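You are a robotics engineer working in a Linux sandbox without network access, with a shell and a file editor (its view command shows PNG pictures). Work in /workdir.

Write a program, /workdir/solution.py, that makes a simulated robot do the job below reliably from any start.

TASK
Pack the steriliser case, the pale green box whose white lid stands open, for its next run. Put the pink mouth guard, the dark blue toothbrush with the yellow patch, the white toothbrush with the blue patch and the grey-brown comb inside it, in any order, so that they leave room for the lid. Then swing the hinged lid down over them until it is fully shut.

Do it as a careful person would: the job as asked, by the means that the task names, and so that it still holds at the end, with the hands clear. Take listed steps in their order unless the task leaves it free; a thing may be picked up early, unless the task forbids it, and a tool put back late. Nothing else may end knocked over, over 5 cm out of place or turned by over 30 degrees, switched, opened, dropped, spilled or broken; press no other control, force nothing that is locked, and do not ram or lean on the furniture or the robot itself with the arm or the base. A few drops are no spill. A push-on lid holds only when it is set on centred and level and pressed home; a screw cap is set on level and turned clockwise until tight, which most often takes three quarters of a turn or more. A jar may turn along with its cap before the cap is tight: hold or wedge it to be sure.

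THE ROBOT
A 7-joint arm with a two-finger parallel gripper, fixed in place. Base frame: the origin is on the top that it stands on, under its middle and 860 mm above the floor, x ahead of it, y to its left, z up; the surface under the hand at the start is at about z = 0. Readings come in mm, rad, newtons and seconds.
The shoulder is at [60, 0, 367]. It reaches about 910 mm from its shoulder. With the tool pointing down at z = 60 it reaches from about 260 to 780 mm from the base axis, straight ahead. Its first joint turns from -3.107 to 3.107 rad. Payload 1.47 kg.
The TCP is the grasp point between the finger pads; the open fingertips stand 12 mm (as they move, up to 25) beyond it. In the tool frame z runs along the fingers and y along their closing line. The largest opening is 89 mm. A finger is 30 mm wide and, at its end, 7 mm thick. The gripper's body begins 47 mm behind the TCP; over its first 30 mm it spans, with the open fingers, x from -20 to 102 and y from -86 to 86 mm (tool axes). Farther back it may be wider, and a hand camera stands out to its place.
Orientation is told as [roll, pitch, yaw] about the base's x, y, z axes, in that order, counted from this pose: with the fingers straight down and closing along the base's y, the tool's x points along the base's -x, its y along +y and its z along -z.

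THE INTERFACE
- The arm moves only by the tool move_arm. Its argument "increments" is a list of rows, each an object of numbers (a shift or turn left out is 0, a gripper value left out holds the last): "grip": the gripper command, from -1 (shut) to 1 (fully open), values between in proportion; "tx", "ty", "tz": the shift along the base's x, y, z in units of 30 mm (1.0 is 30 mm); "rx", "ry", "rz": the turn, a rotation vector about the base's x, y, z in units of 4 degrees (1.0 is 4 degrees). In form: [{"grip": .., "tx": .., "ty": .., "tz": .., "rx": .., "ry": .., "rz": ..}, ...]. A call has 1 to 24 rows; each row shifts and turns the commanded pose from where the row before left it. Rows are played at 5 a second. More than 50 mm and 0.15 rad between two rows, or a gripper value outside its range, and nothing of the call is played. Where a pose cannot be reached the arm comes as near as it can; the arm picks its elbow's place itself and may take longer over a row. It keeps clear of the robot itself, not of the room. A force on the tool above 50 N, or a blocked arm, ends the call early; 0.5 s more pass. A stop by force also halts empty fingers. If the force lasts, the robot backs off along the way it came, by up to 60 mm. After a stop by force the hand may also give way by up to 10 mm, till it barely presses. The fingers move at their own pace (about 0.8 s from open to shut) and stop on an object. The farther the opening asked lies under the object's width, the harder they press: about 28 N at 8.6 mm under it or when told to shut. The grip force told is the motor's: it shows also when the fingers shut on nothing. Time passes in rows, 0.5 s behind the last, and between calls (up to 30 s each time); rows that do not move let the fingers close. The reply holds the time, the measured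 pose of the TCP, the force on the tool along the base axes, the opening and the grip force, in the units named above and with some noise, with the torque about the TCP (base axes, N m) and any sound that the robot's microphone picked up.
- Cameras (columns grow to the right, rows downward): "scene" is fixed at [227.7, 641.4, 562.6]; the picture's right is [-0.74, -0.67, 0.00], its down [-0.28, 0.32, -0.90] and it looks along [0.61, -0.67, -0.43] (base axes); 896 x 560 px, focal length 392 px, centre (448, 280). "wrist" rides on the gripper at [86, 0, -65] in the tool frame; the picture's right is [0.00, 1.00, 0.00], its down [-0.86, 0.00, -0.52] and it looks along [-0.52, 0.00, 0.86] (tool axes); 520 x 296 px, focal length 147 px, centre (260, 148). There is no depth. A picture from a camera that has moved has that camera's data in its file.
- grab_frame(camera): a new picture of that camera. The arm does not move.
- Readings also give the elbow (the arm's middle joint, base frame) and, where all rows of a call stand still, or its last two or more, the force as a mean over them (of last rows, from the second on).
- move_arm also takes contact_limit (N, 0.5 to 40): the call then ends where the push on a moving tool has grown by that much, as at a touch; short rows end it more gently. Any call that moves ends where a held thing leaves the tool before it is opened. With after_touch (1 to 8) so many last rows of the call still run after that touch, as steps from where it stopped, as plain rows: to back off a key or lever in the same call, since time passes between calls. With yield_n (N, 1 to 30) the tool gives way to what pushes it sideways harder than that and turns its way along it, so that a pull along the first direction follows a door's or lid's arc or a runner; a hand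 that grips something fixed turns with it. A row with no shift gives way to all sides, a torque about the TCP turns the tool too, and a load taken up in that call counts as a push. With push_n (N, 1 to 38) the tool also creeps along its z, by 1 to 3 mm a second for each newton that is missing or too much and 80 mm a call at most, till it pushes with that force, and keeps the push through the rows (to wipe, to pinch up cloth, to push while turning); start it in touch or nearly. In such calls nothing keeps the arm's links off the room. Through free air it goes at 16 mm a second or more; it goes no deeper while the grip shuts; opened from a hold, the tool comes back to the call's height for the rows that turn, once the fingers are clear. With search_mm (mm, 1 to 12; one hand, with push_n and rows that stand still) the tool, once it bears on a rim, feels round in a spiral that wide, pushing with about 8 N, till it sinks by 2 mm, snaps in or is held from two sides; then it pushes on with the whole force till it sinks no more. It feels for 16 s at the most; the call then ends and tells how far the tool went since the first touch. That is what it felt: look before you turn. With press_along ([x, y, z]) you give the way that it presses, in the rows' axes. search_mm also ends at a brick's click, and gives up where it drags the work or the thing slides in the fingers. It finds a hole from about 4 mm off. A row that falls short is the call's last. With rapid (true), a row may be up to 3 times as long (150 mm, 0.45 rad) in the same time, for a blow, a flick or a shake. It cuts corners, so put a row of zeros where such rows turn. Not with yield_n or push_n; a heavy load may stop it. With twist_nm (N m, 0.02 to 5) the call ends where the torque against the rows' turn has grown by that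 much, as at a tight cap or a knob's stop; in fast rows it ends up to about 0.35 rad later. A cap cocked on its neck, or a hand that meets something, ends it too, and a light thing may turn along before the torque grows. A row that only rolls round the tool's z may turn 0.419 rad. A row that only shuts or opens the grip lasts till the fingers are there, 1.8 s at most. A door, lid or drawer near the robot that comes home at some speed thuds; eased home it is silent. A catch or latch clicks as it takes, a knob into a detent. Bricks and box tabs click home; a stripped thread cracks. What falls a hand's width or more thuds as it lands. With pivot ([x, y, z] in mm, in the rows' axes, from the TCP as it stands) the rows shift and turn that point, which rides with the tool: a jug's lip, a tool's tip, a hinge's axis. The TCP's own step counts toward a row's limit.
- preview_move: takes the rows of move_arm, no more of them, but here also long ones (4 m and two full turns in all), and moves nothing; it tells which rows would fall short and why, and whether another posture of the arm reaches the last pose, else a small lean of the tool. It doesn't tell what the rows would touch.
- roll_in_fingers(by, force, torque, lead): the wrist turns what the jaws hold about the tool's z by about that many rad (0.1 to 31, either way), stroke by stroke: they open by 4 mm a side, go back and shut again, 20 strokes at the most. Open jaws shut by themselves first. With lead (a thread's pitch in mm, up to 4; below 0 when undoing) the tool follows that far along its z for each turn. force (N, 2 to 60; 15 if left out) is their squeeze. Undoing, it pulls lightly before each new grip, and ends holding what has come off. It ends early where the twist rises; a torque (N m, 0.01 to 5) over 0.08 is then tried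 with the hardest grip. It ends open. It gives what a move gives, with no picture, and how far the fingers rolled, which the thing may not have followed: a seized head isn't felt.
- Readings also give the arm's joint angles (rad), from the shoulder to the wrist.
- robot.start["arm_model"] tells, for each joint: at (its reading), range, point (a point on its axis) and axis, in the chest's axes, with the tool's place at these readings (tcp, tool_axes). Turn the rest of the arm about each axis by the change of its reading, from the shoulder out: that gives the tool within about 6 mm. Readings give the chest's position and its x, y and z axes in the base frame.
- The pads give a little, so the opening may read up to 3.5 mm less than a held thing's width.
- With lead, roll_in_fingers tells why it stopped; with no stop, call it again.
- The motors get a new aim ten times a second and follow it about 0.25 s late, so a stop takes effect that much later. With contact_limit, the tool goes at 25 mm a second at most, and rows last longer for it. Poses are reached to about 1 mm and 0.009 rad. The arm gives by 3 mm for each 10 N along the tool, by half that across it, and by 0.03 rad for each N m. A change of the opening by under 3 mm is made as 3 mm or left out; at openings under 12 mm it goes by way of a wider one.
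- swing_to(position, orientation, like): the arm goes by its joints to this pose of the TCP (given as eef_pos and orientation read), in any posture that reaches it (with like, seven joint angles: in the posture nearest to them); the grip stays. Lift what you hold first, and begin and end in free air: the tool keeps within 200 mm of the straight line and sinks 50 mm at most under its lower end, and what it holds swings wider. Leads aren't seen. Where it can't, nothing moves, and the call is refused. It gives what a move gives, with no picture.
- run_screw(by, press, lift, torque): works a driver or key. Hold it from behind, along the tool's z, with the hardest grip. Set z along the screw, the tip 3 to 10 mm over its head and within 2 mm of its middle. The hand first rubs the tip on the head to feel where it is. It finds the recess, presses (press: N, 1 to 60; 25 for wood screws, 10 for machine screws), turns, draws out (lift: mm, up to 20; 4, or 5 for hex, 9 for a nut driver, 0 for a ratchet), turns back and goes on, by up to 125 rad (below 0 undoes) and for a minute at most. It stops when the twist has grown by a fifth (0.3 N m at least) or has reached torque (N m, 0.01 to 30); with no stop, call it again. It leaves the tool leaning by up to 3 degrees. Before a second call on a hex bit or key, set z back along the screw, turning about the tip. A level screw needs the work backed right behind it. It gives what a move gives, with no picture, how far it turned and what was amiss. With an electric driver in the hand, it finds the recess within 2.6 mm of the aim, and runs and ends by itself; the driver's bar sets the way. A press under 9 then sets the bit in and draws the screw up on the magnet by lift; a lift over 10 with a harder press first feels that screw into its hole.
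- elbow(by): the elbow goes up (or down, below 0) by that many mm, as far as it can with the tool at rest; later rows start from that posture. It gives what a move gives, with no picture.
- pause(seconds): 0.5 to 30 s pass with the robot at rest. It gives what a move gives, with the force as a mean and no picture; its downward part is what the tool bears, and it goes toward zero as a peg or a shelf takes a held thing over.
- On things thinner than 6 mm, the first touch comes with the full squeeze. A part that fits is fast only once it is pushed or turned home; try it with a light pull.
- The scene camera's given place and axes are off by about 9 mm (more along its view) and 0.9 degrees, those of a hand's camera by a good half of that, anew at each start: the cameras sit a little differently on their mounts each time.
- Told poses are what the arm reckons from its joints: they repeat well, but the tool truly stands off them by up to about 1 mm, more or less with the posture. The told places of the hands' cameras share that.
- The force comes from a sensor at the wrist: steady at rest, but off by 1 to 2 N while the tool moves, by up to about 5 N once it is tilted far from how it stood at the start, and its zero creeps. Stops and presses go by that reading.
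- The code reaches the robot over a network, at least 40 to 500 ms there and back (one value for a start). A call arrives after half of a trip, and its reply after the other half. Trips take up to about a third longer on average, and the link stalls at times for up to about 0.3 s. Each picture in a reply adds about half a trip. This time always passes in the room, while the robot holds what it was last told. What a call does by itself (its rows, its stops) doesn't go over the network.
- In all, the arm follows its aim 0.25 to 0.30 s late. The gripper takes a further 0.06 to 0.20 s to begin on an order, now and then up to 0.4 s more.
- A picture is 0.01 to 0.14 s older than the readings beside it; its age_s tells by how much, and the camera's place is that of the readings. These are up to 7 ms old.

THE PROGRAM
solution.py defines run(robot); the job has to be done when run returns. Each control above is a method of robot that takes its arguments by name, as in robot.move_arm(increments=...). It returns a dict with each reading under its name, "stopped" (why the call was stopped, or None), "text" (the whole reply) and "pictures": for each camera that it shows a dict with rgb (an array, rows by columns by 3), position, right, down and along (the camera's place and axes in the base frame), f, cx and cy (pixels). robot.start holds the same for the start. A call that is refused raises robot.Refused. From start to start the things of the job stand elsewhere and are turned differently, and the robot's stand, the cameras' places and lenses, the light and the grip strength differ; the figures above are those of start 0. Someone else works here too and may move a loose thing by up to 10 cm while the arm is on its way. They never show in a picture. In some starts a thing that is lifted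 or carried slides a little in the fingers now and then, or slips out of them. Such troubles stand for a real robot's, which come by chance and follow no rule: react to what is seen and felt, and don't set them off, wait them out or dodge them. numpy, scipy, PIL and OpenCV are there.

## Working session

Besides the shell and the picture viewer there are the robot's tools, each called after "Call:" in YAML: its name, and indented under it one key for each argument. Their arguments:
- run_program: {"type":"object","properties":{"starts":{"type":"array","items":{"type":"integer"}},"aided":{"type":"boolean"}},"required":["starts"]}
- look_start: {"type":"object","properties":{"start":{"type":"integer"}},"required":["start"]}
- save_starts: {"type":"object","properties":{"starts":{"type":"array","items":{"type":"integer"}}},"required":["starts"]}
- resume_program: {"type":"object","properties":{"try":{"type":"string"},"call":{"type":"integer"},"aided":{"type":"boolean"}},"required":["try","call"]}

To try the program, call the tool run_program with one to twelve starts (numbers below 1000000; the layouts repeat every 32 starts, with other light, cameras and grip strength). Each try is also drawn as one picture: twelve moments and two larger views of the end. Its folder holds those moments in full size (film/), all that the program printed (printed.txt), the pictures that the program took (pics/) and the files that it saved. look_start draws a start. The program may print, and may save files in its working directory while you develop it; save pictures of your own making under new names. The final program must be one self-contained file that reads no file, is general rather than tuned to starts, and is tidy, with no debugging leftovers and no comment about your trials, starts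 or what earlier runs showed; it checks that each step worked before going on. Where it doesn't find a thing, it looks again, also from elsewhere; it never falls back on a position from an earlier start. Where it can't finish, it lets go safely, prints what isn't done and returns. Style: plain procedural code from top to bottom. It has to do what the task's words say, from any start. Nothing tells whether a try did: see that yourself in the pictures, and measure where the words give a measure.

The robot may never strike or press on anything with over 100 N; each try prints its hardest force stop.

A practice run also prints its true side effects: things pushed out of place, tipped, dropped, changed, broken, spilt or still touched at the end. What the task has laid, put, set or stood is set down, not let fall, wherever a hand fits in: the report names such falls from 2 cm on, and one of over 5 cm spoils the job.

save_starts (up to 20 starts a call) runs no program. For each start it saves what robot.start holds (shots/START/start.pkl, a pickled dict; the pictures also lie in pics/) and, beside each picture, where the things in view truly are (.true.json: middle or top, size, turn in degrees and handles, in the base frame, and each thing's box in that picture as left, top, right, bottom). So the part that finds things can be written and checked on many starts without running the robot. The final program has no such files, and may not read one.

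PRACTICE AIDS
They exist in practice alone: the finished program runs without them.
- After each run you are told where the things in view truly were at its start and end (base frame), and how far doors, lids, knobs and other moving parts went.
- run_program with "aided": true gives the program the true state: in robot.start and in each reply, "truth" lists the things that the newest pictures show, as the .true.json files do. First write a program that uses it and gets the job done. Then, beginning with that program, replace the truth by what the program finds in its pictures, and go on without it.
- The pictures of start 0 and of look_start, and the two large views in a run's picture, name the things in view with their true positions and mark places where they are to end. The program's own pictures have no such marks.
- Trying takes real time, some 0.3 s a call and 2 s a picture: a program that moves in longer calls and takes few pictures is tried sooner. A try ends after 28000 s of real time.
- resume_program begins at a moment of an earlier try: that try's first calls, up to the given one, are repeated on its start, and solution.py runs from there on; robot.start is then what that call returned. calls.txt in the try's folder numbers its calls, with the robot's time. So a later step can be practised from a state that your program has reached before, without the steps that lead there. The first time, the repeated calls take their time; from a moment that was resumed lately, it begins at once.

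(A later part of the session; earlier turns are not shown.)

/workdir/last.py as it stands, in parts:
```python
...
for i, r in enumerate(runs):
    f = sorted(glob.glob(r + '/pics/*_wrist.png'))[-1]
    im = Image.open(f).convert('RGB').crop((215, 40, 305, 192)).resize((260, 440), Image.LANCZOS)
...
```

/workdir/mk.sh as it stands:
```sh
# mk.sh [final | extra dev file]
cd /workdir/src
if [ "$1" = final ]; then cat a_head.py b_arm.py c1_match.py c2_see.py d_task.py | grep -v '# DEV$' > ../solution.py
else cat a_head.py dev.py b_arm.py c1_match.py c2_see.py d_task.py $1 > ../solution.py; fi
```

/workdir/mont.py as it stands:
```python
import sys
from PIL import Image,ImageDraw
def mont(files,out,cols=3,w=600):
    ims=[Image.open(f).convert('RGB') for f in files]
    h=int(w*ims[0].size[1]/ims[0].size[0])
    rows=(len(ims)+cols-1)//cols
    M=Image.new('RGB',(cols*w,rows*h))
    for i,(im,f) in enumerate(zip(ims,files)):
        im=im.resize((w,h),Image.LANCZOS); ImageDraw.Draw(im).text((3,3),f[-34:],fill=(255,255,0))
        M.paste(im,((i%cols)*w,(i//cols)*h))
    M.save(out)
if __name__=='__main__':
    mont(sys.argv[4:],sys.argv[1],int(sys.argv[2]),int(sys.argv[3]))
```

View /workdir/v/m.jpg

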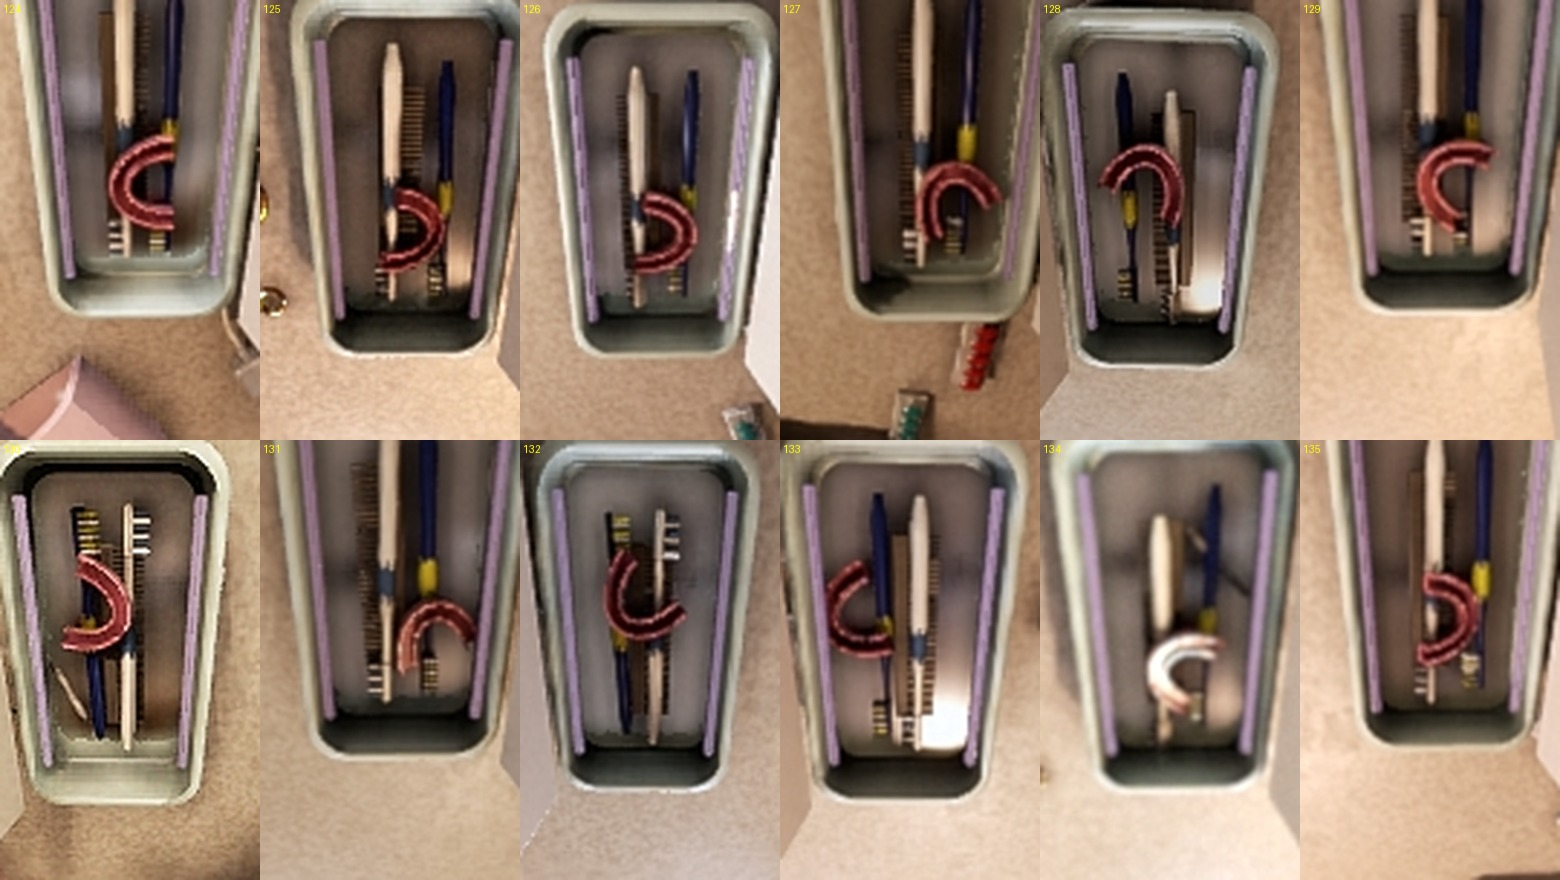

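Call:
run_program:
  starts: [136,137,138,139,140,141,142,143,144,145,146,147]

```text
start 136: the program ran to its end; ended at 358 s after 160 calls; force stops 0; side effects: none; picture: runs/029_start136/film.png
truly, at the start (base frame, mm): mouth guard middle [286.0, 383.0, 6.0], turned -154.0 degrees; UV steriliser middle [462.0, 112.0, 35.0], turned 145.0 degrees; toothbrush middle [348.0, 278.0, 6.0], turned -47.0 degrees; toothbrush middle [280.0, 299.0, 6.0], turned -47.0 degrees; comb middle [394.0, 537.0, 3.0], turned 41.0 degrees; UV steriliser lid middle [414.0, 45.0, 145.0], turned to 100.1 degrees (shut 0.0, open 105.0)
truly, at the end (base frame, mm): UV steriliser middle [462.0, 112.0, 35.0], turned 145.0 degrees; UV steriliser lid middle [466.0, 118.0, 76.0], turned to -0.0 degrees (shut 0.0, open 105.0); UV steriliser start button middle [464.0, 193.0, 35.0], slid to -0.0 (shut 0.0, open 3.0); UV steriliser cord middle [476.0, -3.0, 18.0]; brass hoop middle [594.0, 198.0, 3.0], turned -135.0 degrees; gold ring middle [537.0, 269.0, 3.0], turned -135.0 degrees; ultrasonic bath start button middle [706.0, 235.0, 55.0], slid to -0.0 (shut 0.0, open 3.0); silver bangle middle [643.0, 290.0, 4.0], turned -135.0 degrees; ultrasonic bath lid middle [794.0, 196.0, 114.0], turned to -0.0 degrees (shut 0.0, open 105.0); red gel nail stand middle [304.0, -21.0, 13.0], turned -135.0 degrees; water jug middle [608.0, 439.0, 73.0], turned 115.0 degrees; ultrasonic bath middle [791.0, 199.0, 55.0], turned -135.0 degrees; nail lamp start button middle [403.0, -219.0, 94.0], slid to -0.0 (shut 0.0, open 3.0); nail lamp middle [402.0, -218.0, 46.0], turned -135.0 degrees; teal gel nail stand middle [198.0, -57.0, 13.0], turned -135.0 degrees
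truly, parts that move: UV steriliser lid turns from 0 (shut) to 105 (open) degrees: 100.1 at the start, -0 to 100.3 on the way, -0 at the end; UV steriliser start button slides from 0 (shut) to 3 (open) mm: -0 at the start, -0 to -0 on the way, -0 at the end; ultrasonic bath start button slides from 0 (shut) to 3 (open) mm: -0 at the start, -0 to -0 on the way, -0 at the end; ultrasonic bath lid turns from 0 (shut) to 105 (open) degrees: -0 at the start, -0 to -0 on the way, -0 at the end; nail lamp start button slides from 0 (shut) to 3 (open) mm: -0 at the start, -0 to -0 on the way, -0 at the end
The case is packed and its lid is shut.

start 137: the program ran to its end; ended at 439 s after 182 calls; force stops 0; side effects: none; picture: runs/029_start137/film.png
truly, at the start (base frame, mm): mouth guard middle [177.0, 355.0, 6.0], turned 71.0 degrees; UV steriliser middle [469.0, 178.0, 35.0], turned 164.0 degrees; toothbrush middle [383.0, 314.0, 6.0], turned -47.0 degrees; toothbrush middle [315.0, 334.0, 6.0], turned -47.0 degrees; comb middle [367.0, 463.0, 3.0], turned 59.0 degrees; UV steriliser lid middle [446.0, 98.0, 145.0], turned to 100.7 degrees (shut 0.0, open 105.0); nail lamp start button middle [438.0, -184.0, 94.0], slid to -0.0 (shut 0.0, open 3.0); red gel nail stand middle [339.0, 14.0, 13.0], turned -135.0 degrees; UV steriliser cord middle [499.0, 37.0, 10.0]
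truly, at the end (base frame, mm): UV steriliser middle [469.0, 178.0, 35.0], turned 164.0 degrees; UV steriliser lid middle [471.0, 185.0, 76.0], turned to -0.0 degrees (shut 0.0, open 105.0); UV steriliser start button middle [445.0, 255.0, 35.0], slid to -0.0 (shut 0.0, open 3.0); gold ring middle [573.0, 304.0, 3.0], turned -135.0 degrees; brass hoop middle [629.0, 233.0, 3.0], turned -135.0 degrees; UV steriliser cord middle [499.0, 37.0, 10.0]; ultrasonic bath start button middle [741.0, 270.0, 55.0], slid to -0.0 (shut 0.0, open 3.0); silver bangle middle [679.0, 325.0, 4.0], turned -135.0 degrees; red gel nail stand middle [339.0, 14.0, 13.0], turned -135.0 degrees; water jug middle [643.0, 474.0, 73.0], turned 115.0 degrees; UV steriliser plug middle [608.0, -36.0, 21.0], turned -112.0 degrees; ultrasonic bath lid middle [829.0, 231.0, 114.0], turned to -0.0 degrees (shut 0.0, open 105.0); ultrasonic bath middle [826.0, 234.0, 55.0], turned -135.0 degrees; teal gel nail stand middle [233.0, -21.0, 13.0], turned -135.0 degrees
truly, parts that move: UV steriliser lid turns from 0 (shut) to 105 (open) degrees: 100.7 at the start, -0 to 101 on the way, -0 at the end; nail lamp start button slides from 0 (shut) to 3 (open) mm: -0 at the start, -0 to -0 on the way, -0 at the end; UV steriliser start button slides from 0 (shut) to 3 (open) mm: -0 at the start, -0 to -0 on the way, -0 at the end; ultrasonic bath start button slides from 0 (shut) to 3 (open) mm: -0 at the start, -0 to -0 on the way, -0 at the end; ultrasonic bath lid turns from 0 (shut) to 105 (open) degrees: -0 at the start, -0 to -0 on the way, -0 at the end
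The mouth guard slipped out of the fingers.
The case is packed and its lid is shut.

start 138: the program ran to its end; ended at 326 s after 158 calls; force stops 0; side effects: none; picture: runs/029_start138/film.png
truly, at the start (base frame, mm): mouth guard middle [236.0, 219.0, 6.0], turned -36.0 degrees; UV steriliser middle [409.0, 192.0, 35.0], turned -127.0 degrees; toothbrush middle [383.0, 314.0, 6.0], turned -47.0 degrees; toothbrush middle [315.0, 334.0, 6.0], turned -47.0 degrees; comb middle [426.0, 515.0, 3.0], turned 88.0 degrees; UV steriliser lid middle [474.0, 142.0, 145.0], turned to 100.0 degrees (shut 0.0, open 105.0); nail lamp start button middle [438.0, -184.0, 94.0], slid to -0.0 (shut 0.0, open 3.0); red gel nail stand middle [339.0, 14.0, 13.0], turned -135.0 degrees; UV steriliser start button middle [328.0, 197.0, 35.0], slid to -0.0 (shut 0.0, open 3.0); nail lamp middle [437.0, -182.0, 46.0], turned -135.0 degrees; teal gel nail stand middle [233.0, -21.0, 13.0], turned -135.0 degrees; nail polish bottle middle [240.0, -141.0, 36.0], turned -135.0 degrees; nail polish bottle middle [184.0, -113.0, 36.0], turned -115.0 degrees; nail lamp plug middle [526.0, -342.0, 130.0], turned -135.0 degrees
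truly, at the end (base frame, mm): UV steriliser middle [409.0, 192.0, 35.0], turned -127.0 degrees; UV steriliser lid middle [404.0, 196.0, 76.0], turned to -0.0 degrees (shut 0.0, open 105.0); UV steriliser cord middle [473.0, 121.0, 44.0]; UV steriliser plug middle [476.0, 83.0, 22.0], turned -136.0 degrees; red gel nail stand middle [339.0, 14.0, 13.0], turned -135.0 degrees; gold ring middle [573.0, 304.0, 3.0], turned -135.0 degrees; brass hoop middle [629.0, 233.0, 3.0], turned -135.0 degrees; teal gel nail stand middle [233.0, -21.0, 13.0], turned -135.0 degrees; silver bangle middle [679.0, 325.0, 4.0], turned -135.0 degrees; water jug middle [643.0, 474.0, 73.0], turned 115.0 degrees; ultrasonic bath start button middle [741.0, 270.0, 55.0], slid to -0.0 (shut 0.0, open 3.0); nail lamp start button middle [438.0, -184.0, 94.0], slid to -0.0 (shut 0.0, open 3.0)
truly, parts that move: UV steriliser lid turns from 0 (shut) to 105 (open) degrees: 100 at the start, -0 to 100.5 on the way, -0 at the end; nail lamp start button slides from 0 (shut) to 3 (open) mm: -0 at the start, -0 to -0 on the way, -0 at the end; UV steriliser start button slides from 0 (shut) to 3 (open) mm: -0 at the start, -0 to -0 on the way, -0 at the end; ultrasonic bath start button slides from 0 (shut) to 3 (open) mm: -0 at the start, -0 to -0 on the way, -0 at the end; ultrasonic bath lid turns from 0 (shut) to 105 (open) degrees: -0 at the start, -0 to -0 on the way, -0 at the end
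The case is packed and its lid is shut.

start 139: the program ran to its end; ended at 341 s after 149 calls; force stops 0; side effects: none; picture: runs/029_start139/film.png
truly, at the start (base frame, mm): mouth guard middle [267.0, 84.0, 6.0], turned -34.0 degrees; UV steriliser middle [472.0, -302.0, 39.0], turned -85.0 degrees; toothbrush middle [542.0, -49.0, 6.0], turned -92.0 degrees; toothbrush middle [509.0, 13.0, 6.0], turned -92.0 degrees; comb middle [702.0, 8.0, 3.0], turned -91.0 degrees; UV steriliser lid middle [557.0, -291.0, 148.0], turned to 102.4 degrees (shut 0.0, open 105.0); red gel nail stand middle [300.0, -230.0, 13.0], turned 180.0 degrees; sun lotion bottle middle [405.0, -550.0, 681.0], turned -173.0 degrees
truly, at the end (base frame, mm): UV steriliser middle [473.0, -301.0, 39.0], turned -86.0 degrees; UV steriliser lid middle [466.0, -300.0, 80.0], turned to -0.0 degrees (shut 0.0, open 105.0); UV steriliser cord middle [515.0, -384.0, 18.0]; UV steriliser plug middle [449.0, -480.0, 21.0], turned 168.0 degrees; nail lamp start button middle [230.0, -440.0, 94.0], slid to -0.0 (shut 0.0, open 3.0); red gel nail stand middle [300.0, -230.0, 13.0], turned 180.0 degrees; nail lamp middle [230.0, -438.0, 46.0], turned 180.0 degrees; brass hoop middle [660.0, -280.0, 3.0], turned 180.0 degrees; teal gel nail stand middle [200.0, -180.0, 13.0], turned 180.0 degrees; gold ring middle [670.0, -190.0, 3.0], turned 180.0 degrees; nail polish bottle middle [120.0, -270.0, 36.0], turned 180.0 degrees; ultrasonic bath start button middle [765.0, -333.0, 55.0], slid to -0.0 (shut 0.0, open 3.0); ultrasonic bath lid middle [800.0, -423.0, 114.0], turned to -0.0 degrees (shut 0.0, open 105.0); nail polish bottle middle [100.0, -210.0, 36.0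], turned -160.0 degrees; silver bangle middle [760.0, -250.0, 4.0], turned 180.0 degrees; ultrasonic bath middle [800.0, -419.0, 55.0], turned 180.0 degrees
truly, parts that move: UV steriliser lid turns from 0 (shut) to 105 (open) degrees: 102.4 at the start, -0 to 104 on the way, -0 at the end; nail lamp start button slides from 0 (shut) to 3 (open) mm: -0 at the start, -0 to -0 on the way, -0 at the end; ultrasonic bath start button slides from 0 (shut) to 3 (open) mm: -0 at the start, -0 to -0 on the way, -0 at the end; ultrasonic bath lid turns from 0 (shut) to 105 (open) degrees: -0 at the start, -0 to -0 on the way, -0 at the end; nail drawer slides from 0 (shut) to 400 (open) mm: 0 at the start, 0 to 0 on the way, 0 at the end; battery drawer slides from 0 (shut) to 400 (open) mm: 0 at the start, 0 to 0 on the way, 0 at the end; UV steriliser start button slides from 0 (shut) to 3 (open) mm: -0 at the start, -0 to -0 on the way, -0 at the end; wax warmer dial turns from 0 (shut) to 240 (open) degrees: 0 at the start, 0 to 0 on the way, 0 at the end
The case is packed and its lid is shut.

start 140: the program ran to its end; ended at 425 s after 215 calls; force stops 0; side effects: uv box plug tipped; retainer was dropped, not set down; mouth guard was let fall 10 cm into its place; picture: runs/029_start140/film.png
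truly, at the start (base frame, mm): mouth guard middle [258.0, 164.0, 6.0], turned -173.0 degrees; UV steriliser middle [458.0, 109.0, 38.0], turned 127.0 degrees; toothbrush middle [383.0, 314.0, 6.0], turned -47.0 degrees; toothbrush middle [315.0, 334.0, 6.0], turned -47.0 degrees; comb middle [361.0, 463.0, 3.0], turned -42.0 degrees; UV steriliser lid middle [387.0, 58.0, 147.0], turned to 103.7 degrees (shut 0.0, open 105.0); sun lotion bottle middle [640.0, -138.0, 681.0], turned -128.0 degrees; make-up remover bottle middle [700.0, -78.0, 674.0], turned -135.0 degrees; UV steriliser plug middle [422.0, -4.0, 22.0], turned -135.0 degrees; sonic fluid bottle middle [760.0, -18.0, 666.0], turned -142.0 degrees; nail lamp start button middle [438.0, -184.0, 94.0], slid to -0.0 (shut 0.0, open 3.0); UV steriliser cord middle [446.0, 34.0, 19.0]; face wash bottle middle [445.0, -332.0, 659.0], turned -135.0 degrees
truly, at the end (base frame, mm): UV steriliser middle [450.0, 106.0, 38.0], turned 132.0 degrees; UV steriliser lid middle [455.0, 111.0, 79.0], turned to -0.0 degrees (shut 0.0, open 105.0); UV steriliser cord middle [444.0, 27.0, 17.0]; UV steriliser plug middle [372.0, -23.0, 28.0], turned -67.0 degrees; brass hoop middle [629.0, 233.0, 3.0], turned -135.0 degrees; red gel nail stand middle [339.0, 14.0, 13.0], turned -135.0 degrees; gold ring middle [573.0, 304.0, 3.0], turned -135.0 degrees; ultrasonic bath start button middle [741.0, 270.0, 55.0], slid to -0.0 (shut 0.0, open 3.0); nail lamp start button middle [438.0, -184.0, 94.0], slid to -0.0 (shut 0.0, open 3.0); silver bangle middle [679.0, 325.0, 4.0], turned -135.0 degrees; teal gel nail stand middle [233.0, -21.0, 13.0], turned -135.0 degrees; nail lamp middle [437.0, -182.0, 46.0], turned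 -135.0 degrees; ultrasonic bath lid middle [829.0, 231.0, 114.0], turned to -0.0 degrees (shut 0.0, open 105.0); water jug middle [643.0, 474.0, 73.0], turned 115.0 degrees; ultrasonic bath middle [826.0, 234.0, 55.0], turned -135.0 degrees; nail polish bottle middle [240.0, -141.0, 36.0], turned -135.0 degrees
truly, parts that move: UV steriliser lid turns from 0 (shut) to 105 (open) degrees: 103.7 at the start, -0 to 105 on the way, -0 at the end; nail lamp start button slides from 0 (shut) to 3 (open) mm: -0 at the start, -0 to -0 on the way, -0 at the end; ultrasonic bath start button slides from 0 (shut) to 3 (open) mm: -0 at the start, -0 to -0 on the way, -0 at the end; ultrasonic bath lid turns from 0 (shut) to 105 (open) degrees: -0 at the start, -0 to -0 on the way, -0 at the end; UV steriliser start button slides from 0 (shut) to 3 (open) mm: -0 at the start, -0 to -0 on the way, -0 at the end
Not done: the mouth guard fell into the case instead of being set down.
The case is packed and its lid is shut.

start 141: the program ran to its end; ended at 342 s after 156 calls; force stops 0; side effects: none; picture: runs/029_start141/film.png
truly, at the start (base frame, mm): mouth guard middle [269.0, -27.0, 6.0], turned 18.0 degrees; UV steriliser middle [551.0, -322.0, 35.0], turned 169.0 degrees; toothbrush middle [592.0, -49.0, 6.0], turned -92.0 degrees; toothbrush middle [559.0, 13.0, 6.0], turned -92.0 degrees; comb middle [451.0, 94.0, 3.0], turned 14.0 degrees; UV steriliser lid middle [536.0, -404.0, 145.0], turned to 100.1 degrees (shut 0.0, open 105.0)
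truly, at the end (base frame, mm): UV steriliser middle [551.0, -325.0, 35.0], turned 170.0 degrees; UV steriliser lid middle [552.0, -319.0, 76.0], turned to -0.0 degrees (shut 0.0, open 105.0); UV steriliser start button middle [519.0, -251.0, 35.0], slid to -0.0 (shut 0.0, open 3.0); UV steriliser cord middle [517.0, -416.0, 44.0]; brass hoop middle [710.0, -280.0, 3.0], turned 180.0 degrees; UV steriliser plug middle [500.0, -470.0, 22.0], turned 180.0 degrees; gold ring middle [720.0, -190.0, 3.0], turned 180.0 degrees; red gel nail stand middle [350.0, -230.0, 13.0], turned 180.0 degrees; ultrasonic bath start button middle [815.0, -333.0, 55.0], slid to -0.0 (shut 0.0, open 3.0); ultrasonic bath lid middle [850.0, -423.0, 114.0], turned to -0.0 degrees (shut 0.0, open 105.0); silver bangle middle [810.0, -250.0, 4.0], turned 180.0 degrees; nail lamp middle [280.0, -438.0, 46.0], turned 180.0 degrees; ultrasonic bath middle [850.0, -419.0, 55.0], turned 180.0 degrees; teal gel nail stand middle [250.0, -180.0, 13.0], turned 180.0 degrees; water jug middle [890.0, -120.0, 73.0], turned 70.0 degrees; ultrasonic bath plug middle [800.0, -614.0, 130.0], turned 180.0 degrees
truly, parts that move: UV steriliser lid turns from 0 (shut) to 105 (open) degrees: 100.1 at the start, -0 to 105 on the way, -0 at the end; UV steriliser start button slides from 0 (shut) to 3 (open) mm: -0 at the start, -0 to -0 on the way, -0 at the end; nail lamp start button slides from 0 (shut) to 3 (open) mm: -0 at the start, -0 to -0 on the way, -0 at the end; ultrasonic bath start button slides from 0 (shut) to 3 (open) mm: -0 at the start, -0 to -0 on the way, -0 at the end; ultrasonic bath lid turns from 0 (shut) to 105 (open) degrees: -0 at the start, -0 to -0 on the way, -0 at the end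; nail drawer slides from 0 (shut) to 400 (open) mm: 0 at the start, 0 to 0 on the way, 0 at the end; wax warmer dial turns from 0 (shut) to 240 (open) degrees: 0 at the start, 0 to 0 on the way, 0 at the end; battery drawer slides from 0 (shut) to 400 (open) mm: 0 at the start, 0 to 0 on the way, 0 at the end
The case is packed and its lid is shut.

start 142: the program ran to its end; ended at 381 s after 175 calls; force stops 0; side effects: none; picture: runs/029_start142/film.png
truly, at the start (base frame, mm): mouth guard middle [315.0, -22.0, 6.0], turned 69.0 degrees; UV steriliser middle [562.0, -221.0, 35.0], turned -172.0 degrees; toothbrush middle [592.0, -49.0, 6.0], turned -92.0 degrees; toothbrush middle [559.0, 13.0, 6.0], turned -92.0 degrees; comb middle [419.0, 80.0, 3.0], turned -22.0 degrees; UV steriliser lid middle [574.0, -303.0, 145.0], turned to 100.0 degrees (shut 0.0, open 105.0); UV steriliser start button middle [508.0, -161.0, 35.0], slid to -0.0 (shut 0.0, open 3.0); teal gel nail stand middle [250.0, -180.0, 13.0], turned 180.0 degrees; red gel nail stand middle [350.0, -230.0, 13.0], turned 180.0 degrees
truly, at the end (base frame, mm): UV steriliser middle [563.0, -224.0, 35.0], turned -172.0 degrees; UV steriliser lid middle [562.0, -218.0, 76.0], turned to -0.0 degrees (shut 0.0, open 105.0); UV steriliser start button middle [509.0, -164.0, 35.0], slid to -0.0 (shut 0.0, open 3.0); gold ring middle [720.0, -190.0, 3.0], turned 180.0 degrees; UV steriliser cord middle [541.0, -366.0, 16.0]; brass hoop middle [710.0, -280.0, 3.0], turned 180.0 degrees; red gel nail stand middle [350.0, -230.0, 13.0], turned 180.0 degrees; ultrasonic bath start button middle [815.0, -333.0, 55.0], slid to -0.0 (shut 0.0, open 3.0); silver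 bangle middle [810.0, -250.0, 4.0], turned 180.0 degrees; UV steriliser plug middle [500.0, -471.0, 22.0], turned -180.0 degrees; water jug middle [890.0, -120.0, 73.0], turned 70.0 degrees; teal gel nail stand middle [250.0, -180.0, 13.0], turned 180.0 degrees; ultrasonic bath lid middle [850.0, -423.0, 114.0], turned to -0.0 degrees (shut 0.0, open 105.0); nail lamp start button middle [280.0, -440.0, 94.0], slid to -0.0 (shut 0.0, open 3.0); ultrasonic bath middle [850.0, -419.0, 55.0], turned 180.0 degrees; nail lamp middle [280.0, -438.0, 46.0], turned 180.0 degrees
truly, parts that move: UV steriliser lid turns from 0 (shut) to 105 (open) degrees: 100 at the start, -0 to 103.4 on the way, -0 at the end; UV steriliser start button slides from 0 (shut) to 3 (open) mm: -0 at the start, -0 to -0 on the way, -0 at the end; nail lamp start button slides from 0 (shut) to 3 (open) mm: -0 at the start, -0 to -0 on the way, -0 at the end; ultrasonic bath start button slides from 0 (shut) to 3 (open) mm: -0 at the start, -0 to -0 on the way, -0 at the end; ultrasonic bath lid turns from 0 (shut) to 105 (open) degrees: -0 at the start, -0 to -0 on the way, -0 at the end; nail drawer slides from 0 (shut) to 400 (open) mm: 0 at the start, 0 to 0 on the way, 0 at the end; wax warmer dial turns from 0 (shut) to 240 (open) degrees: 0 at the start, 0 to 0 on the way, 0 at the end; battery drawer slides from 0 (shut) to 400 (open) mm: 0 at the start, 0 to 0 on the way, 0 at the end
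The mouth guard slipped out of the fingers.
The case is packed and its lid is shut.

start 143: the program ran to its end; ended at 338 s after 154 calls; force stops 0; side effects: none; picture: runs/029_start143/film.png
truly, at the start (base frame, mm): mouth guard middle [261.0, -26.0, 6.0], turned 134.0 degrees; UV steriliser middle [539.0, -349.0, 35.0], turned 179.0 degrees; toothbrush middle [593.0, -49.0, 6.0], turned -92.0 degrees; toothbrush middle [559.0, 14.0, 6.0], turned -92.0 degrees; comb middle [505.0, 95.0, 3.0], turned -4.0 degrees; UV steriliser lid middle [537.0, -432.0, 145.0], turned to 100.1 degrees (shut 0.0, open 105.0); face wash bottle middle [180.0, -550.0, 659.0], turned -180.0 degrees; nail lamp start button middle [280.0, -440.0, 94.0], slid to -0.0 (shut 0.0, open 3.0); sun lotion bottle middle [455.0, -550.0, 681.0], turned -173.0 degrees; nail lamp plug middle [230.0, -614.0, 130.0], turned -180.0 degrees; nail lamp middle [280.0, -438.0, 46.0], turned -180.0 degrees; make-up remover bottle middle [540.0, -550.0, 674.0], turned -180.0 degrees; nail polish bottle middle [170.0, -270.0, 36.0], turned -180.0 degrees
truly, at the end (base frame, mm): UV steriliser middle [539.0, -349.0, 35.0], turned 179.0 degrees; UV steriliser lid middle [539.0, -343.0, 76.0], turned to -0.0 degrees (shut 0.0, open 105.0); UV steriliser start button middle [496.0, -281.0, 35.0], slid to -0.0 (shut 0.0, open 3.0); UV steriliser plug middle [500.0, -470.0, 22.0], turned 180.0 degrees; UV steriliser cord middle [514.0, -448.0, 10.0]; brass hoop middle [710.0, -280.0, 3.0], turned -180.0 degrees; red gel nail stand middle [350.0, -230.0, 13.0], turned -180.0 degrees; gold ring middle [720.0, -190.0, 3.0], turned -180.0 degrees; nail lamp start button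 middle [280.0, -440.0, 94.0], slid to -0.0 (shut 0.0, open 3.0); ultrasonic bath start button middle [815.0, -333.0, 55.0], slid to -0.0 (shut 0.0, open 3.0); ultrasonic bath lid middle [850.0, -423.0, 114.0], turned to -0.0 degrees (shut 0.0, open 105.0); nail lamp middle [280.0, -438.0, 46.0], turned -180.0 degrees; silver bangle middle [810.0, -250.0, 4.0], turned 180.0 degrees; ultrasonic bath middle [850.0, -419.0, 55.0], turned -180.0 degrees; teal gel nail stand middle [250.0, -180.0, 13.0], turned -180.0 degrees; ultrasonic bath plug middle [800.0, -614.0, 130.0], turned -180.0 degrees
truly, parts that move: UV steriliser lid turns from 0 (shut) to 105 (open) degrees: 100.1 at the start, -0 to 100.3 on the way, -0 at the end; nail lamp start button slides from 0 (shut) to 3 (open) mm: -0 at the start, -0 to -0 on the way, -0 at the end; wax warmer dial turns from 0 (shut) to 240 (open) degrees: 0 at the start, 0 to 0 on the way, 0 at the end; UV steriliser start button slides from 0 (shut) to 3 (open) mm: -0 at the start, -0 to -0 on the way, -0 at the end; ultrasonic bath start button slides from 0 (shut) to 3 (open) mm: -0 at the start, -0 to -0 on the way, -0 at the end; ultrasonic bath lid turns from 0 (shut) to 105 (open) degrees: -0 at the start, -0 to -0 on the way, -0 at the end; nail drawer slides from 0 (shut) to 400 (open) mm: 0 at the start, 0 to 0 on the way, 0 at the end
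The case is packed and its lid is shut.

start 144: the program ran to its end; ended at 589 s after 289 calls; force stops 0; side effects: comb was let fall 3 cm into its place; picture: runs/029_start144/film.png
truly, at the start (base frame, mm): mouth guard middle [208.0, 327.0, 6.0], turned 110.0 degrees; UV steriliser middle [481.0, 69.0, 39.0], turned 126.0 degrees; toothbrush middle [383.0, 314.0, 6.0], turned -47.0 degrees; toothbrush middle [315.0, 334.0, 6.0], turned -47.0 degrees; comb middle [492.0, 347.0, 3.0], turned -139.0 degrees; UV steriliser lid middle [411.0, 17.0, 144.0], turned to 98.5 degrees (shut 0.0, open 105.0)
truly, at the end (base frame, mm): UV steriliser middle [482.0, 71.0, 38.0], turned 126.0 degrees; UV steriliser lid middle [487.0, 76.0, 79.0], turned to -0.0 degrees (shut 0.0, open 105.0); UV steriliser cord middle [516.0, 25.0, 21.0]; UV steriliser plug middle [612.0, -43.0, 21.0], turned -135.0 degrees; red gel nail stand middle [339.0, 14.0, 13.0], turned -135.0 degrees; brass hoop middle [629.0, 233.0, 3.0], turned -135.0 degrees; nail lamp start button middle [438.0, -184.0, 94.0], slid to -0.0 (shut 0.0, open 3.0); gold ring middle [573.0, 304.0, 3.0], turned -135.0 degrees; ultrasonic bath start button middle [741.0, 270.0, 55.0], slid to -0.0 (shut 0.0, open 3.0); nail lamp middle [437.0, -182.0, 46.0], turned -135.0 degrees; ultrasonic bath lid middle [829.0, 231.0, 114.0], turned to -0.0 degrees (shut 0.0, open 105.0); silver bangle middle [679.0, 325.0, 4.0], turned -135.0 degrees; teal gel nail stand middle [233.0, -21.0, 13.0], turned -135.0 degrees; ultrasonic bath middle [826.0, 235.0, 55.0], turned -135.0 degrees; nail polish bottle middle [240.0, -141.0, 36.0], turned -135.0 degrees; ultrasonic bath plug middle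 [929.0, 61.0, 130.0], turned -135.0 degrees
truly, parts that move: UV steriliser lid turns from 0 (shut) to 105 (open) degrees: 98.5 at the start, -0 to 103 on the way, -0 at the end; ultrasonic bath start button slides from 0 (shut) to 3 (open) mm: -0 at the start, -0 to -0 on the way, -0 at the end; nail lamp start button slides from 0 (shut) to 3 (open) mm: -0 at the start, -0 to -0 on the way, -0 at the end; ultrasonic bath lid turns from 0 (shut) to 105 (open) degrees: -0 at the start, -0 to -0 on the way, -0 at the end; nail drawer slides from 0 (shut) to 400 (open) mm: 0 at the start, 0 to 0 on the way, 0 at the end; UV steriliser start button slides from 0 (shut) to 3 (open) mm: -0 at the start, -0 to -0 on the way, -0 at the end
The comb slipped out of the fingers.
The comb slipped out of the fingers.
The mouth guard slipped out of the fingers.
Not done: the comb fell into the case instead of being set down.
The case is packed and its lid is shut.

start 145: the program ran to its end; ended at 304 s after 150 calls; force stops 0; side effects: none; picture: runs/029_start145/film.png
truly, at the start (base frame, mm): mouth guard middle [301.0, 177.0, 6.0], turned 74.0 degrees; UV steriliser middle [481.0, 156.0, 35.0], turned -135.0 degrees; toothbrush middle [383.0, 314.0, 6.0], turned -47.0 degrees; toothbrush middle [315.0, 334.0, 6.0], turned -47.0 degrees; comb middle [494.0, 346.0, 3.0], turned 34.0 degrees; UV steriliser lid middle [539.0, 97.0, 145.0], turned to 100.1 degrees (shut 0.0, open 105.0); sun lotion bottle middle [640.0, -138.0, 681.0], turned -128.0 degrees; nail lamp start button middle [438.0, -184.0, 94.0], slid to -0.0 (shut 0.0, open 3.0); nail lamp middle [437.0, -182.0, 46.0], turned -135.0 degrees; nail lamp plug middle [526.0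, -342.0, 130.0], turned -135.0 degrees; UV steriliser plug middle [615.0, -49.0, 22.0], turned -135.0 degrees; red gel nail stand middle [339.0, 14.0, 13.0], turned -135.0 degrees; UV steriliser cord middle [571.0, 47.0, 16.0]
truly, at the end (base frame, mm): UV steriliser middle [483.0, 154.0, 35.0], turned -135.0 degrees; UV steriliser lid middle [478.0, 159.0, 76.0], turned to -0.0 degrees (shut 0.0, open 105.0); UV steriliser start button middle [403.0, 170.0, 35.0], slid to -0.0 (shut 0.0, open 3.0); UV steriliser cord middle [573.0, 46.0, 16.0]; gold ring middle [573.0, 304.0, 3.0], turned -135.0 degrees; brass hoop middle [629.0, 233.0, 3.0], turned -135.0 degrees; red gel nail stand middle [339.0, 14.0, 13.0], turned -135.0 degrees; ultrasonic bath start button middle [741.0, 270.0, 55.0], slid to -0.0 (shut 0.0, open 3.0); UV steriliser plug middle [616.0, -50.0, 22.0], turned -135.0 degrees; silver bangle middle [679.0, 325.0, 4.0], turned -135.0 degrees; teal gel nail stand middle [233.0, -21.0, 13.0], turned -135.0 degrees; water jug middle [643.0, 474.0, 73.0], turned 115.0 degrees; nail lamp start button middle [438.0, -184.0, 94.0], slid to -0.0 (shut 0.0, open 3.0); ultrasonic bath lid middle [829.0, 231.0, 114.0], turned to -0.0 degrees (shut 0.0, open 105.0); nail lamp middle [437.0, -182.0, 46.0], turned -135.0 degrees; ultrasonic bath middle [826.0, 235.0, 55.0], turned -135.0 degrees
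truly, parts that move: UV steriliser lid turns from 0 (shut) to 105 (open) degrees: 100.1 at the start, -0 to 101.8 on the way, -0 at the end; nail lamp start button slides from 0 (shut) to 3 (open) mm: -0 at the start, -0 to -0 on the way, -0 at the end; UV steriliser start button slides from 0 (shut) to 3 (open) mm: -0 at the start, -0 to -0 on the way, -0 at the end; wax warmer dial turns from 0 (shut) to 240 (open) degrees: 0 at the start, 0 to 0 on the way, 0 at the end; ultrasonic bath start button slides from 0 (shut) to 3 (open) mm: -0 at the start, -0 to -0 on the way, -0 at the end; ultrasonic bath lid turns from 0 (shut) to 105 (open) degrees: -0 at the start, -0 to -0 on the way, -0 at the end
The case is packed and its lid is shut.

start 146: the program ran to its end; ended at 359 s after 146 calls; force stops 0; side effects: none; picture: runs/029_start146/film.png
truly, at the start (base frame, mm): mouth guard middle [255.0, 42.0, 6.0], turned 73.0 degrees; UV steriliser middle [469.0, -274.0, 35.0], turned -86.0 degrees; toothbrush middle [492.0, -49.0, 6.0], turned -92.0 degrees; toothbrush middle [459.0, 13.0, 6.0], turned -92.0 degrees; comb middle [372.0, 117.0, 3.0], turned 14.0 degrees; UV steriliser lid middle [551.0, -268.0, 145.0], turned to 100.1 degrees (shut 0.0, open 105.0)
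truly, at the end (base frame, mm): UV steriliser middle [469.0, -274.0, 35.0], turned -86.0 degrees; UV steriliser lid middle [463.0, -275.0, 76.0], turned to -0.0 degrees (shut 0.0, open 105.0); UV steriliser cord middle [564.0, -311.0, 26.0]; UV steriliser plug middle [576.0, -353.0, 22.0], turned 180.0 degrees; red gel nail stand middle [250.0, -230.0, 13.0], turned 180.0 degrees; brass hoop middle [610.0, -280.0, 3.0], turned 180.0 degrees; gold ring middle [620.0, -190.0, 3.0], turned 180.0 degrees; nail lamp start button middle [180.0, -440.0, 94.0], slid to -0.0 (shut 0.0, open 3.0); ultrasonic bath start button middle [715.0, -333.0, 55.0], slid to -0.0 (shut 0.0, open 3.0); nail lamp middle [180.0, -438.0, 46.0], turned 180.0 degrees; ultrasonic bath lid middle [750.0, -423.0, 114.0], turned to -0.0 degrees (shut 0.0, open 105.0); silver bangle middle [710.0, -250.0, 4.0], turned 180.0 degrees; teal gel nail stand middle [150.0, -180.0, 13.0], turned 180.0 degrees; ultrasonic bath middle [750.0, -419.0, 55.0], turned 180.0 degrees; nail polish bottle middle [70.0, -270.0, 36.0], turned 180.0 degrees; water jug middle [790.0, -120.0, 73.0], turned 70.0 degrees
truly, parts that move: UV steriliser lid turns from 0 (shut) to 105 (open) degrees: 100.1 at the start, -0 to 100.3 on the way, -0 at the end; ultrasonic bath start button slides from 0 (shut) to 3 (open) mm: -0 at the start, -0 to -0 on the way, -0 at the end; ultrasonic bath lid turns from 0 (shut) to 105 (open) degrees: -0 at the start, -0 to -0 on the way, -0 at the end; nail lamp start button slides from 0 (shut) to 3 (open) mm: -0 at the start, -0 to -0 on the way, -0 at the end; nail drawer slides from 0 (shut) to 400 (open) mm: 0 at the start, 0 to 0 on the way, 0 at the end; battery drawer slides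 from 0 (shut) to 400 (open) mm: 0 at the start, 0 to 0 on the way, 0 at the end; UV steriliser start button slides from 0 (shut) to 3 (open) mm: -0 at the start, -0 to -0 on the way, -0 at the end
The case is packed and its lid is shut.

start 147: the program ran to its end; ended at 342 s after 154 calls; force stops 0; side effects: none; picture: runs/029_start147/film.png
truly, at the start (base frame, mm): mouth guard middle [227.0, 226.0, 6.0], turned 156.0 degrees; UV steriliser middle [530.0, 132.0, 35.0], turned 144.0 degrees; toothbrush middle [383.0, 314.0, 6.0], turned -47.0 degrees; toothbrush middle [315.0, 334.0, 6.0], turned -47.0 degrees; comb middle [218.0, 367.0, 3.0], turned -65.0 degrees; UV steriliser lid middle [482.0, 64.0, 145.0], turned to 100.1 degrees (shut 0.0, open 105.0); red gel nail stand middle [339.0, 14.0, 13.0], turned -135.0 degrees; nail lamp start button middle [438.0, -184.0, 94.0], slid to -0.0 (shut 0.0, open 3.0); UV steriliser cord middle [516.0, 21.0, 18.0]; UV steriliser start button middle [533.0, 212.0, 35.0], slid to -0.0 (shut 0.0, open 3.0); teal gel nail stand middle [233.0, -21.0, 13.0], turned -135.0 degrees; nail lamp middle [437.0, -182.0, 46.0], turned -135.0 degrees
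truly, at the end (base frame, mm): UV steriliser middle [529.0, 131.0, 35.0], turned 144.0 degrees; UV steriliser lid middle [533.0, 136.0, 76.0], turned to -0.0 degrees (shut 0.0, open 105.0); brass hoop middle [629.0, 233.0, 3.0], turned -135.0 degrees; UV steriliser cord middle [515.0, 21.0, 18.0]; gold ring middle [573.0, 304.0, 3.0], turned -135.0 degrees; ultrasonic bath start button middle [741.0, 270.0, 55.0], slid to -0.0 (shut 0.0, open 3.0); ultrasonic bath lid middle [829.0, 231.0, 114.0], turned to -0.0 degrees (shut 0.0, open 105.0); UV steriliser plug middle [615.0, -49.0, 22.0], turned -135.0 degrees; silver bangle middle [679.0, 325.0, 4.0], turned -135.0 degrees; ultrasonic bath middle [826.0, 235.0, 55.0], turned -135.0 degrees; red gel nail stand middle [339.0, 14.0, 13.0], turned -135.0 degrees; water jug middle [643.0, 474.0, 73.0], turned 115.0 degrees; ultrasonic bath plug middle [929.0, 61.0, 130.0], turned -135.0 degrees; nail lamp start button middle [438.0, -184.0, 94.0], slid to -0.0 (shut 0.0, open 3.0); nail lamp middle [437.0, -182.0, 46.0], turned -135.0 degrees; ultrasonic bath cord middle [913.0, 102.0, 29.0]
truly, parts that move: UV steriliser lid turns from 0 (shut) to 105 (open) degrees: 100.1 at the start, -0 to 104.7 on the way, -0 at the end; nail lamp start button slides from 0 (shut) to 3 (open) mm: -0 at the start, -0 to -0 on the way, -0 at the end; UV steriliser start button slides from 0 (shut) to 3 (open) mm: -0 at the start, -0 to -0 on the way, -0 at the end; ultrasonic bath start button slides from 0 (shut) to 3 (open) mm: -0 at the start, -0 to -0 on the way, -0 at the end; ultrasonic bath lid turns from 0 (shut) to 105 (open) degrees: -0 at the start, -0 to -0 on the way, -0 at the end
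The case is packed and its lid is shut.
```

```bash
cd /workdir; sed -n '88,215p' runs/029_start140/calls.txt | awk '{printf "%s:%s%s ", $1, $2, substr($4,1,1)}'; echo; ls runs/029_start140/pics | grep wrist.png | tr '\n' ' ' | sed 's/_wrist.png//g'; ./py mont.py v/m.jpg 4 400 $(ls runs/029_start140/pics/*wrist.png | tail -16)
```

```text
88:197.8m 89:199.9m 90:200.1p 91:202.0m 92:203.8m 93:204.0g 94:207.0p 95:208.4m 96:211.3m 97:211.4g 98:212.7p 99:219.0m 100:219.2g 101:220.2p 102:221.2m 103:221.4g 104:222.3p 105:223.4m 106:223.5g 107:224.4p 108:225.5m 109:225.7g 110:226.6p 111:229.7m 112:231.2m 113:233.0m 114:233.9m 115:235.4m 116:237.7m 117:243.1m 118:247.2p 119:248.4m 120:258.8m 121:259.9m 122:263.7p 123:266.1m 124:267.6m 125:268.9m 126:272.9p 127:273.9m 128:275.2m 129:276.5m 130:280.4p 131:281.3m 132:283.7m 133:284.8m 134:288.7p 135:289.6m 136:292.1m 137:293.2m 138:297.1p 139:298.1m 140:300.5m 141:301.6m 142:305.4p 143:306.4m 144:309.2m 145:310.4m 146:313.5m 147:314.8m 148:315.9m 149:316.3p 150:319.0m 151:320.5m 152:320.6g 153:322.6p 154:323.2p 155:324.4m 156:327.5m 157:327.7g 158:329.6p 159:330.9m 160:331.1g 161:333.0p 162:336.4m 163:337.6m 164:337.8g 165:340.2p 166:341.9m 167:343.8m 168:345.1m 169:345.3g 170:347.7p 171:348.9m 172:350.9m 173:352.0m 174:352.1g 175:354.5p 176:355.8m 177:357.8m 178:359.0m 179:359.2g 180:361.2p 181:362.9m 182:365.0m 183:366.0m 184:366.2g 185:368.3p 186:370.0m 187:372.8m 188:373.0g 189:374.9p 190:377.2m 191:378.9m 192:379.0g 193:380.6p 194:383.9m 195:384.1g 196:386.1m 197:386.2p 198:387.5m 199:390.2m 200:395.8m 201:401.3m 202:406.8m 203:408.4m 204:409.7m 205:411.6m 206:414.6m 207:419.4m 208:420.7m 209:422.8m 210:424.8m 
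000 005 008 015 019 034 046 051 056 071 082 087 091 105 117 121 125 128 131 134 183 188 192 196 201 207 212 217 222 226 229 
```

View /workdir/v/m.jpg

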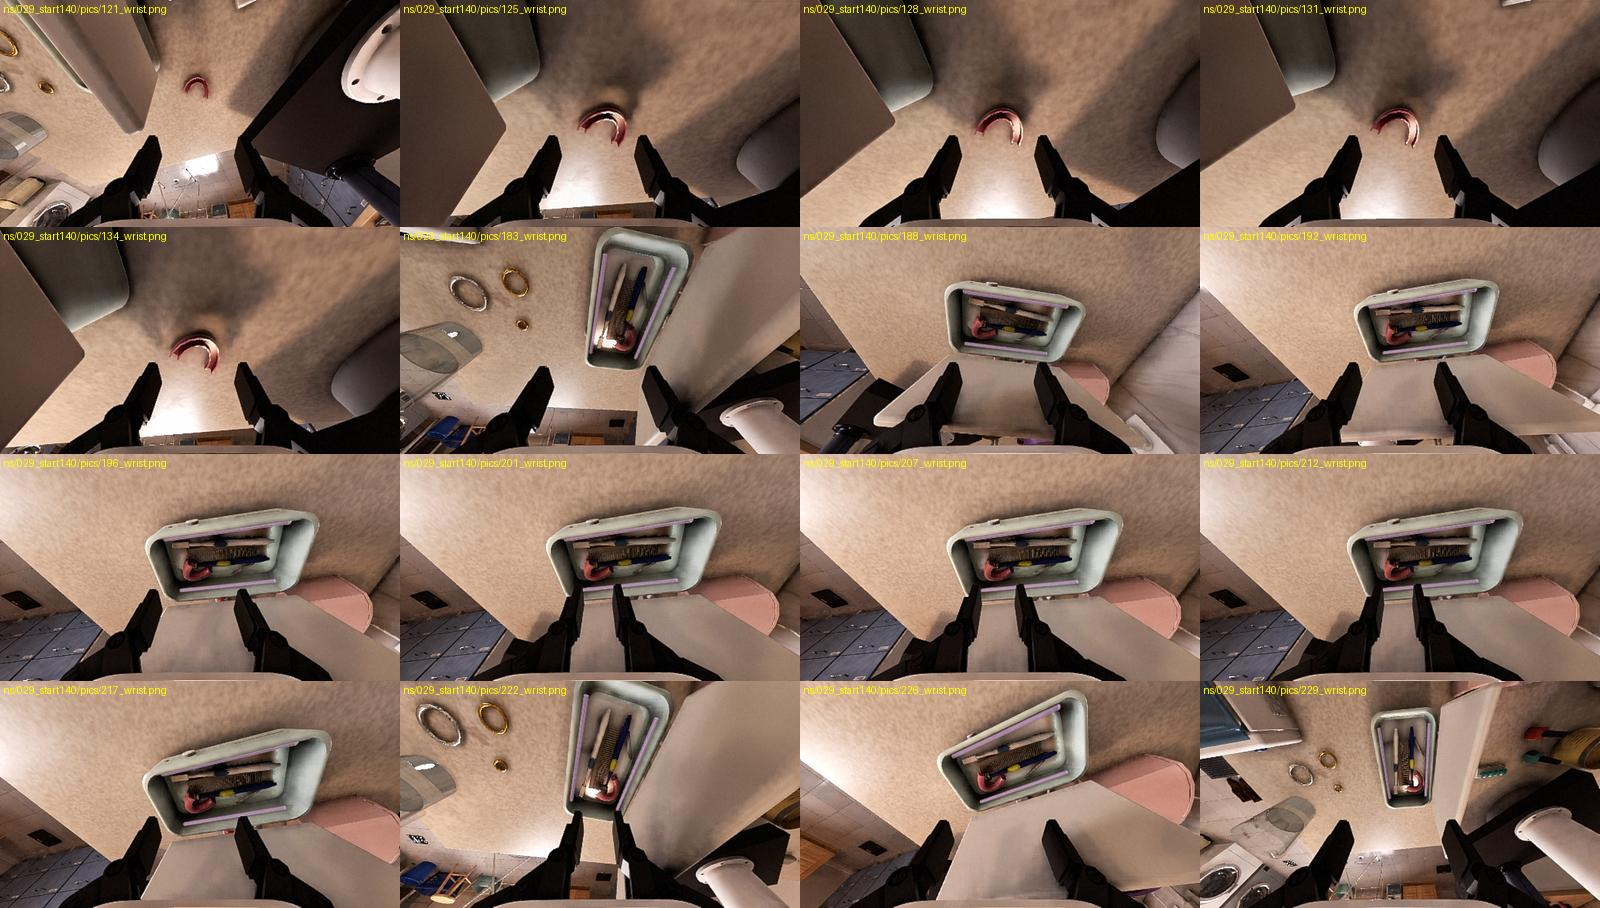

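```bash
cd /workdir && sh mk.sh; ls runs/029_start140/film
```

```text
00_0s.png
01_21s.png
02_58s.png
03_79s.png
04_97s.png
05_127s.png
06_157s.png
07_204s.png
08_247s.png
09_297s.png
10_368s.png
11_425s.png
```

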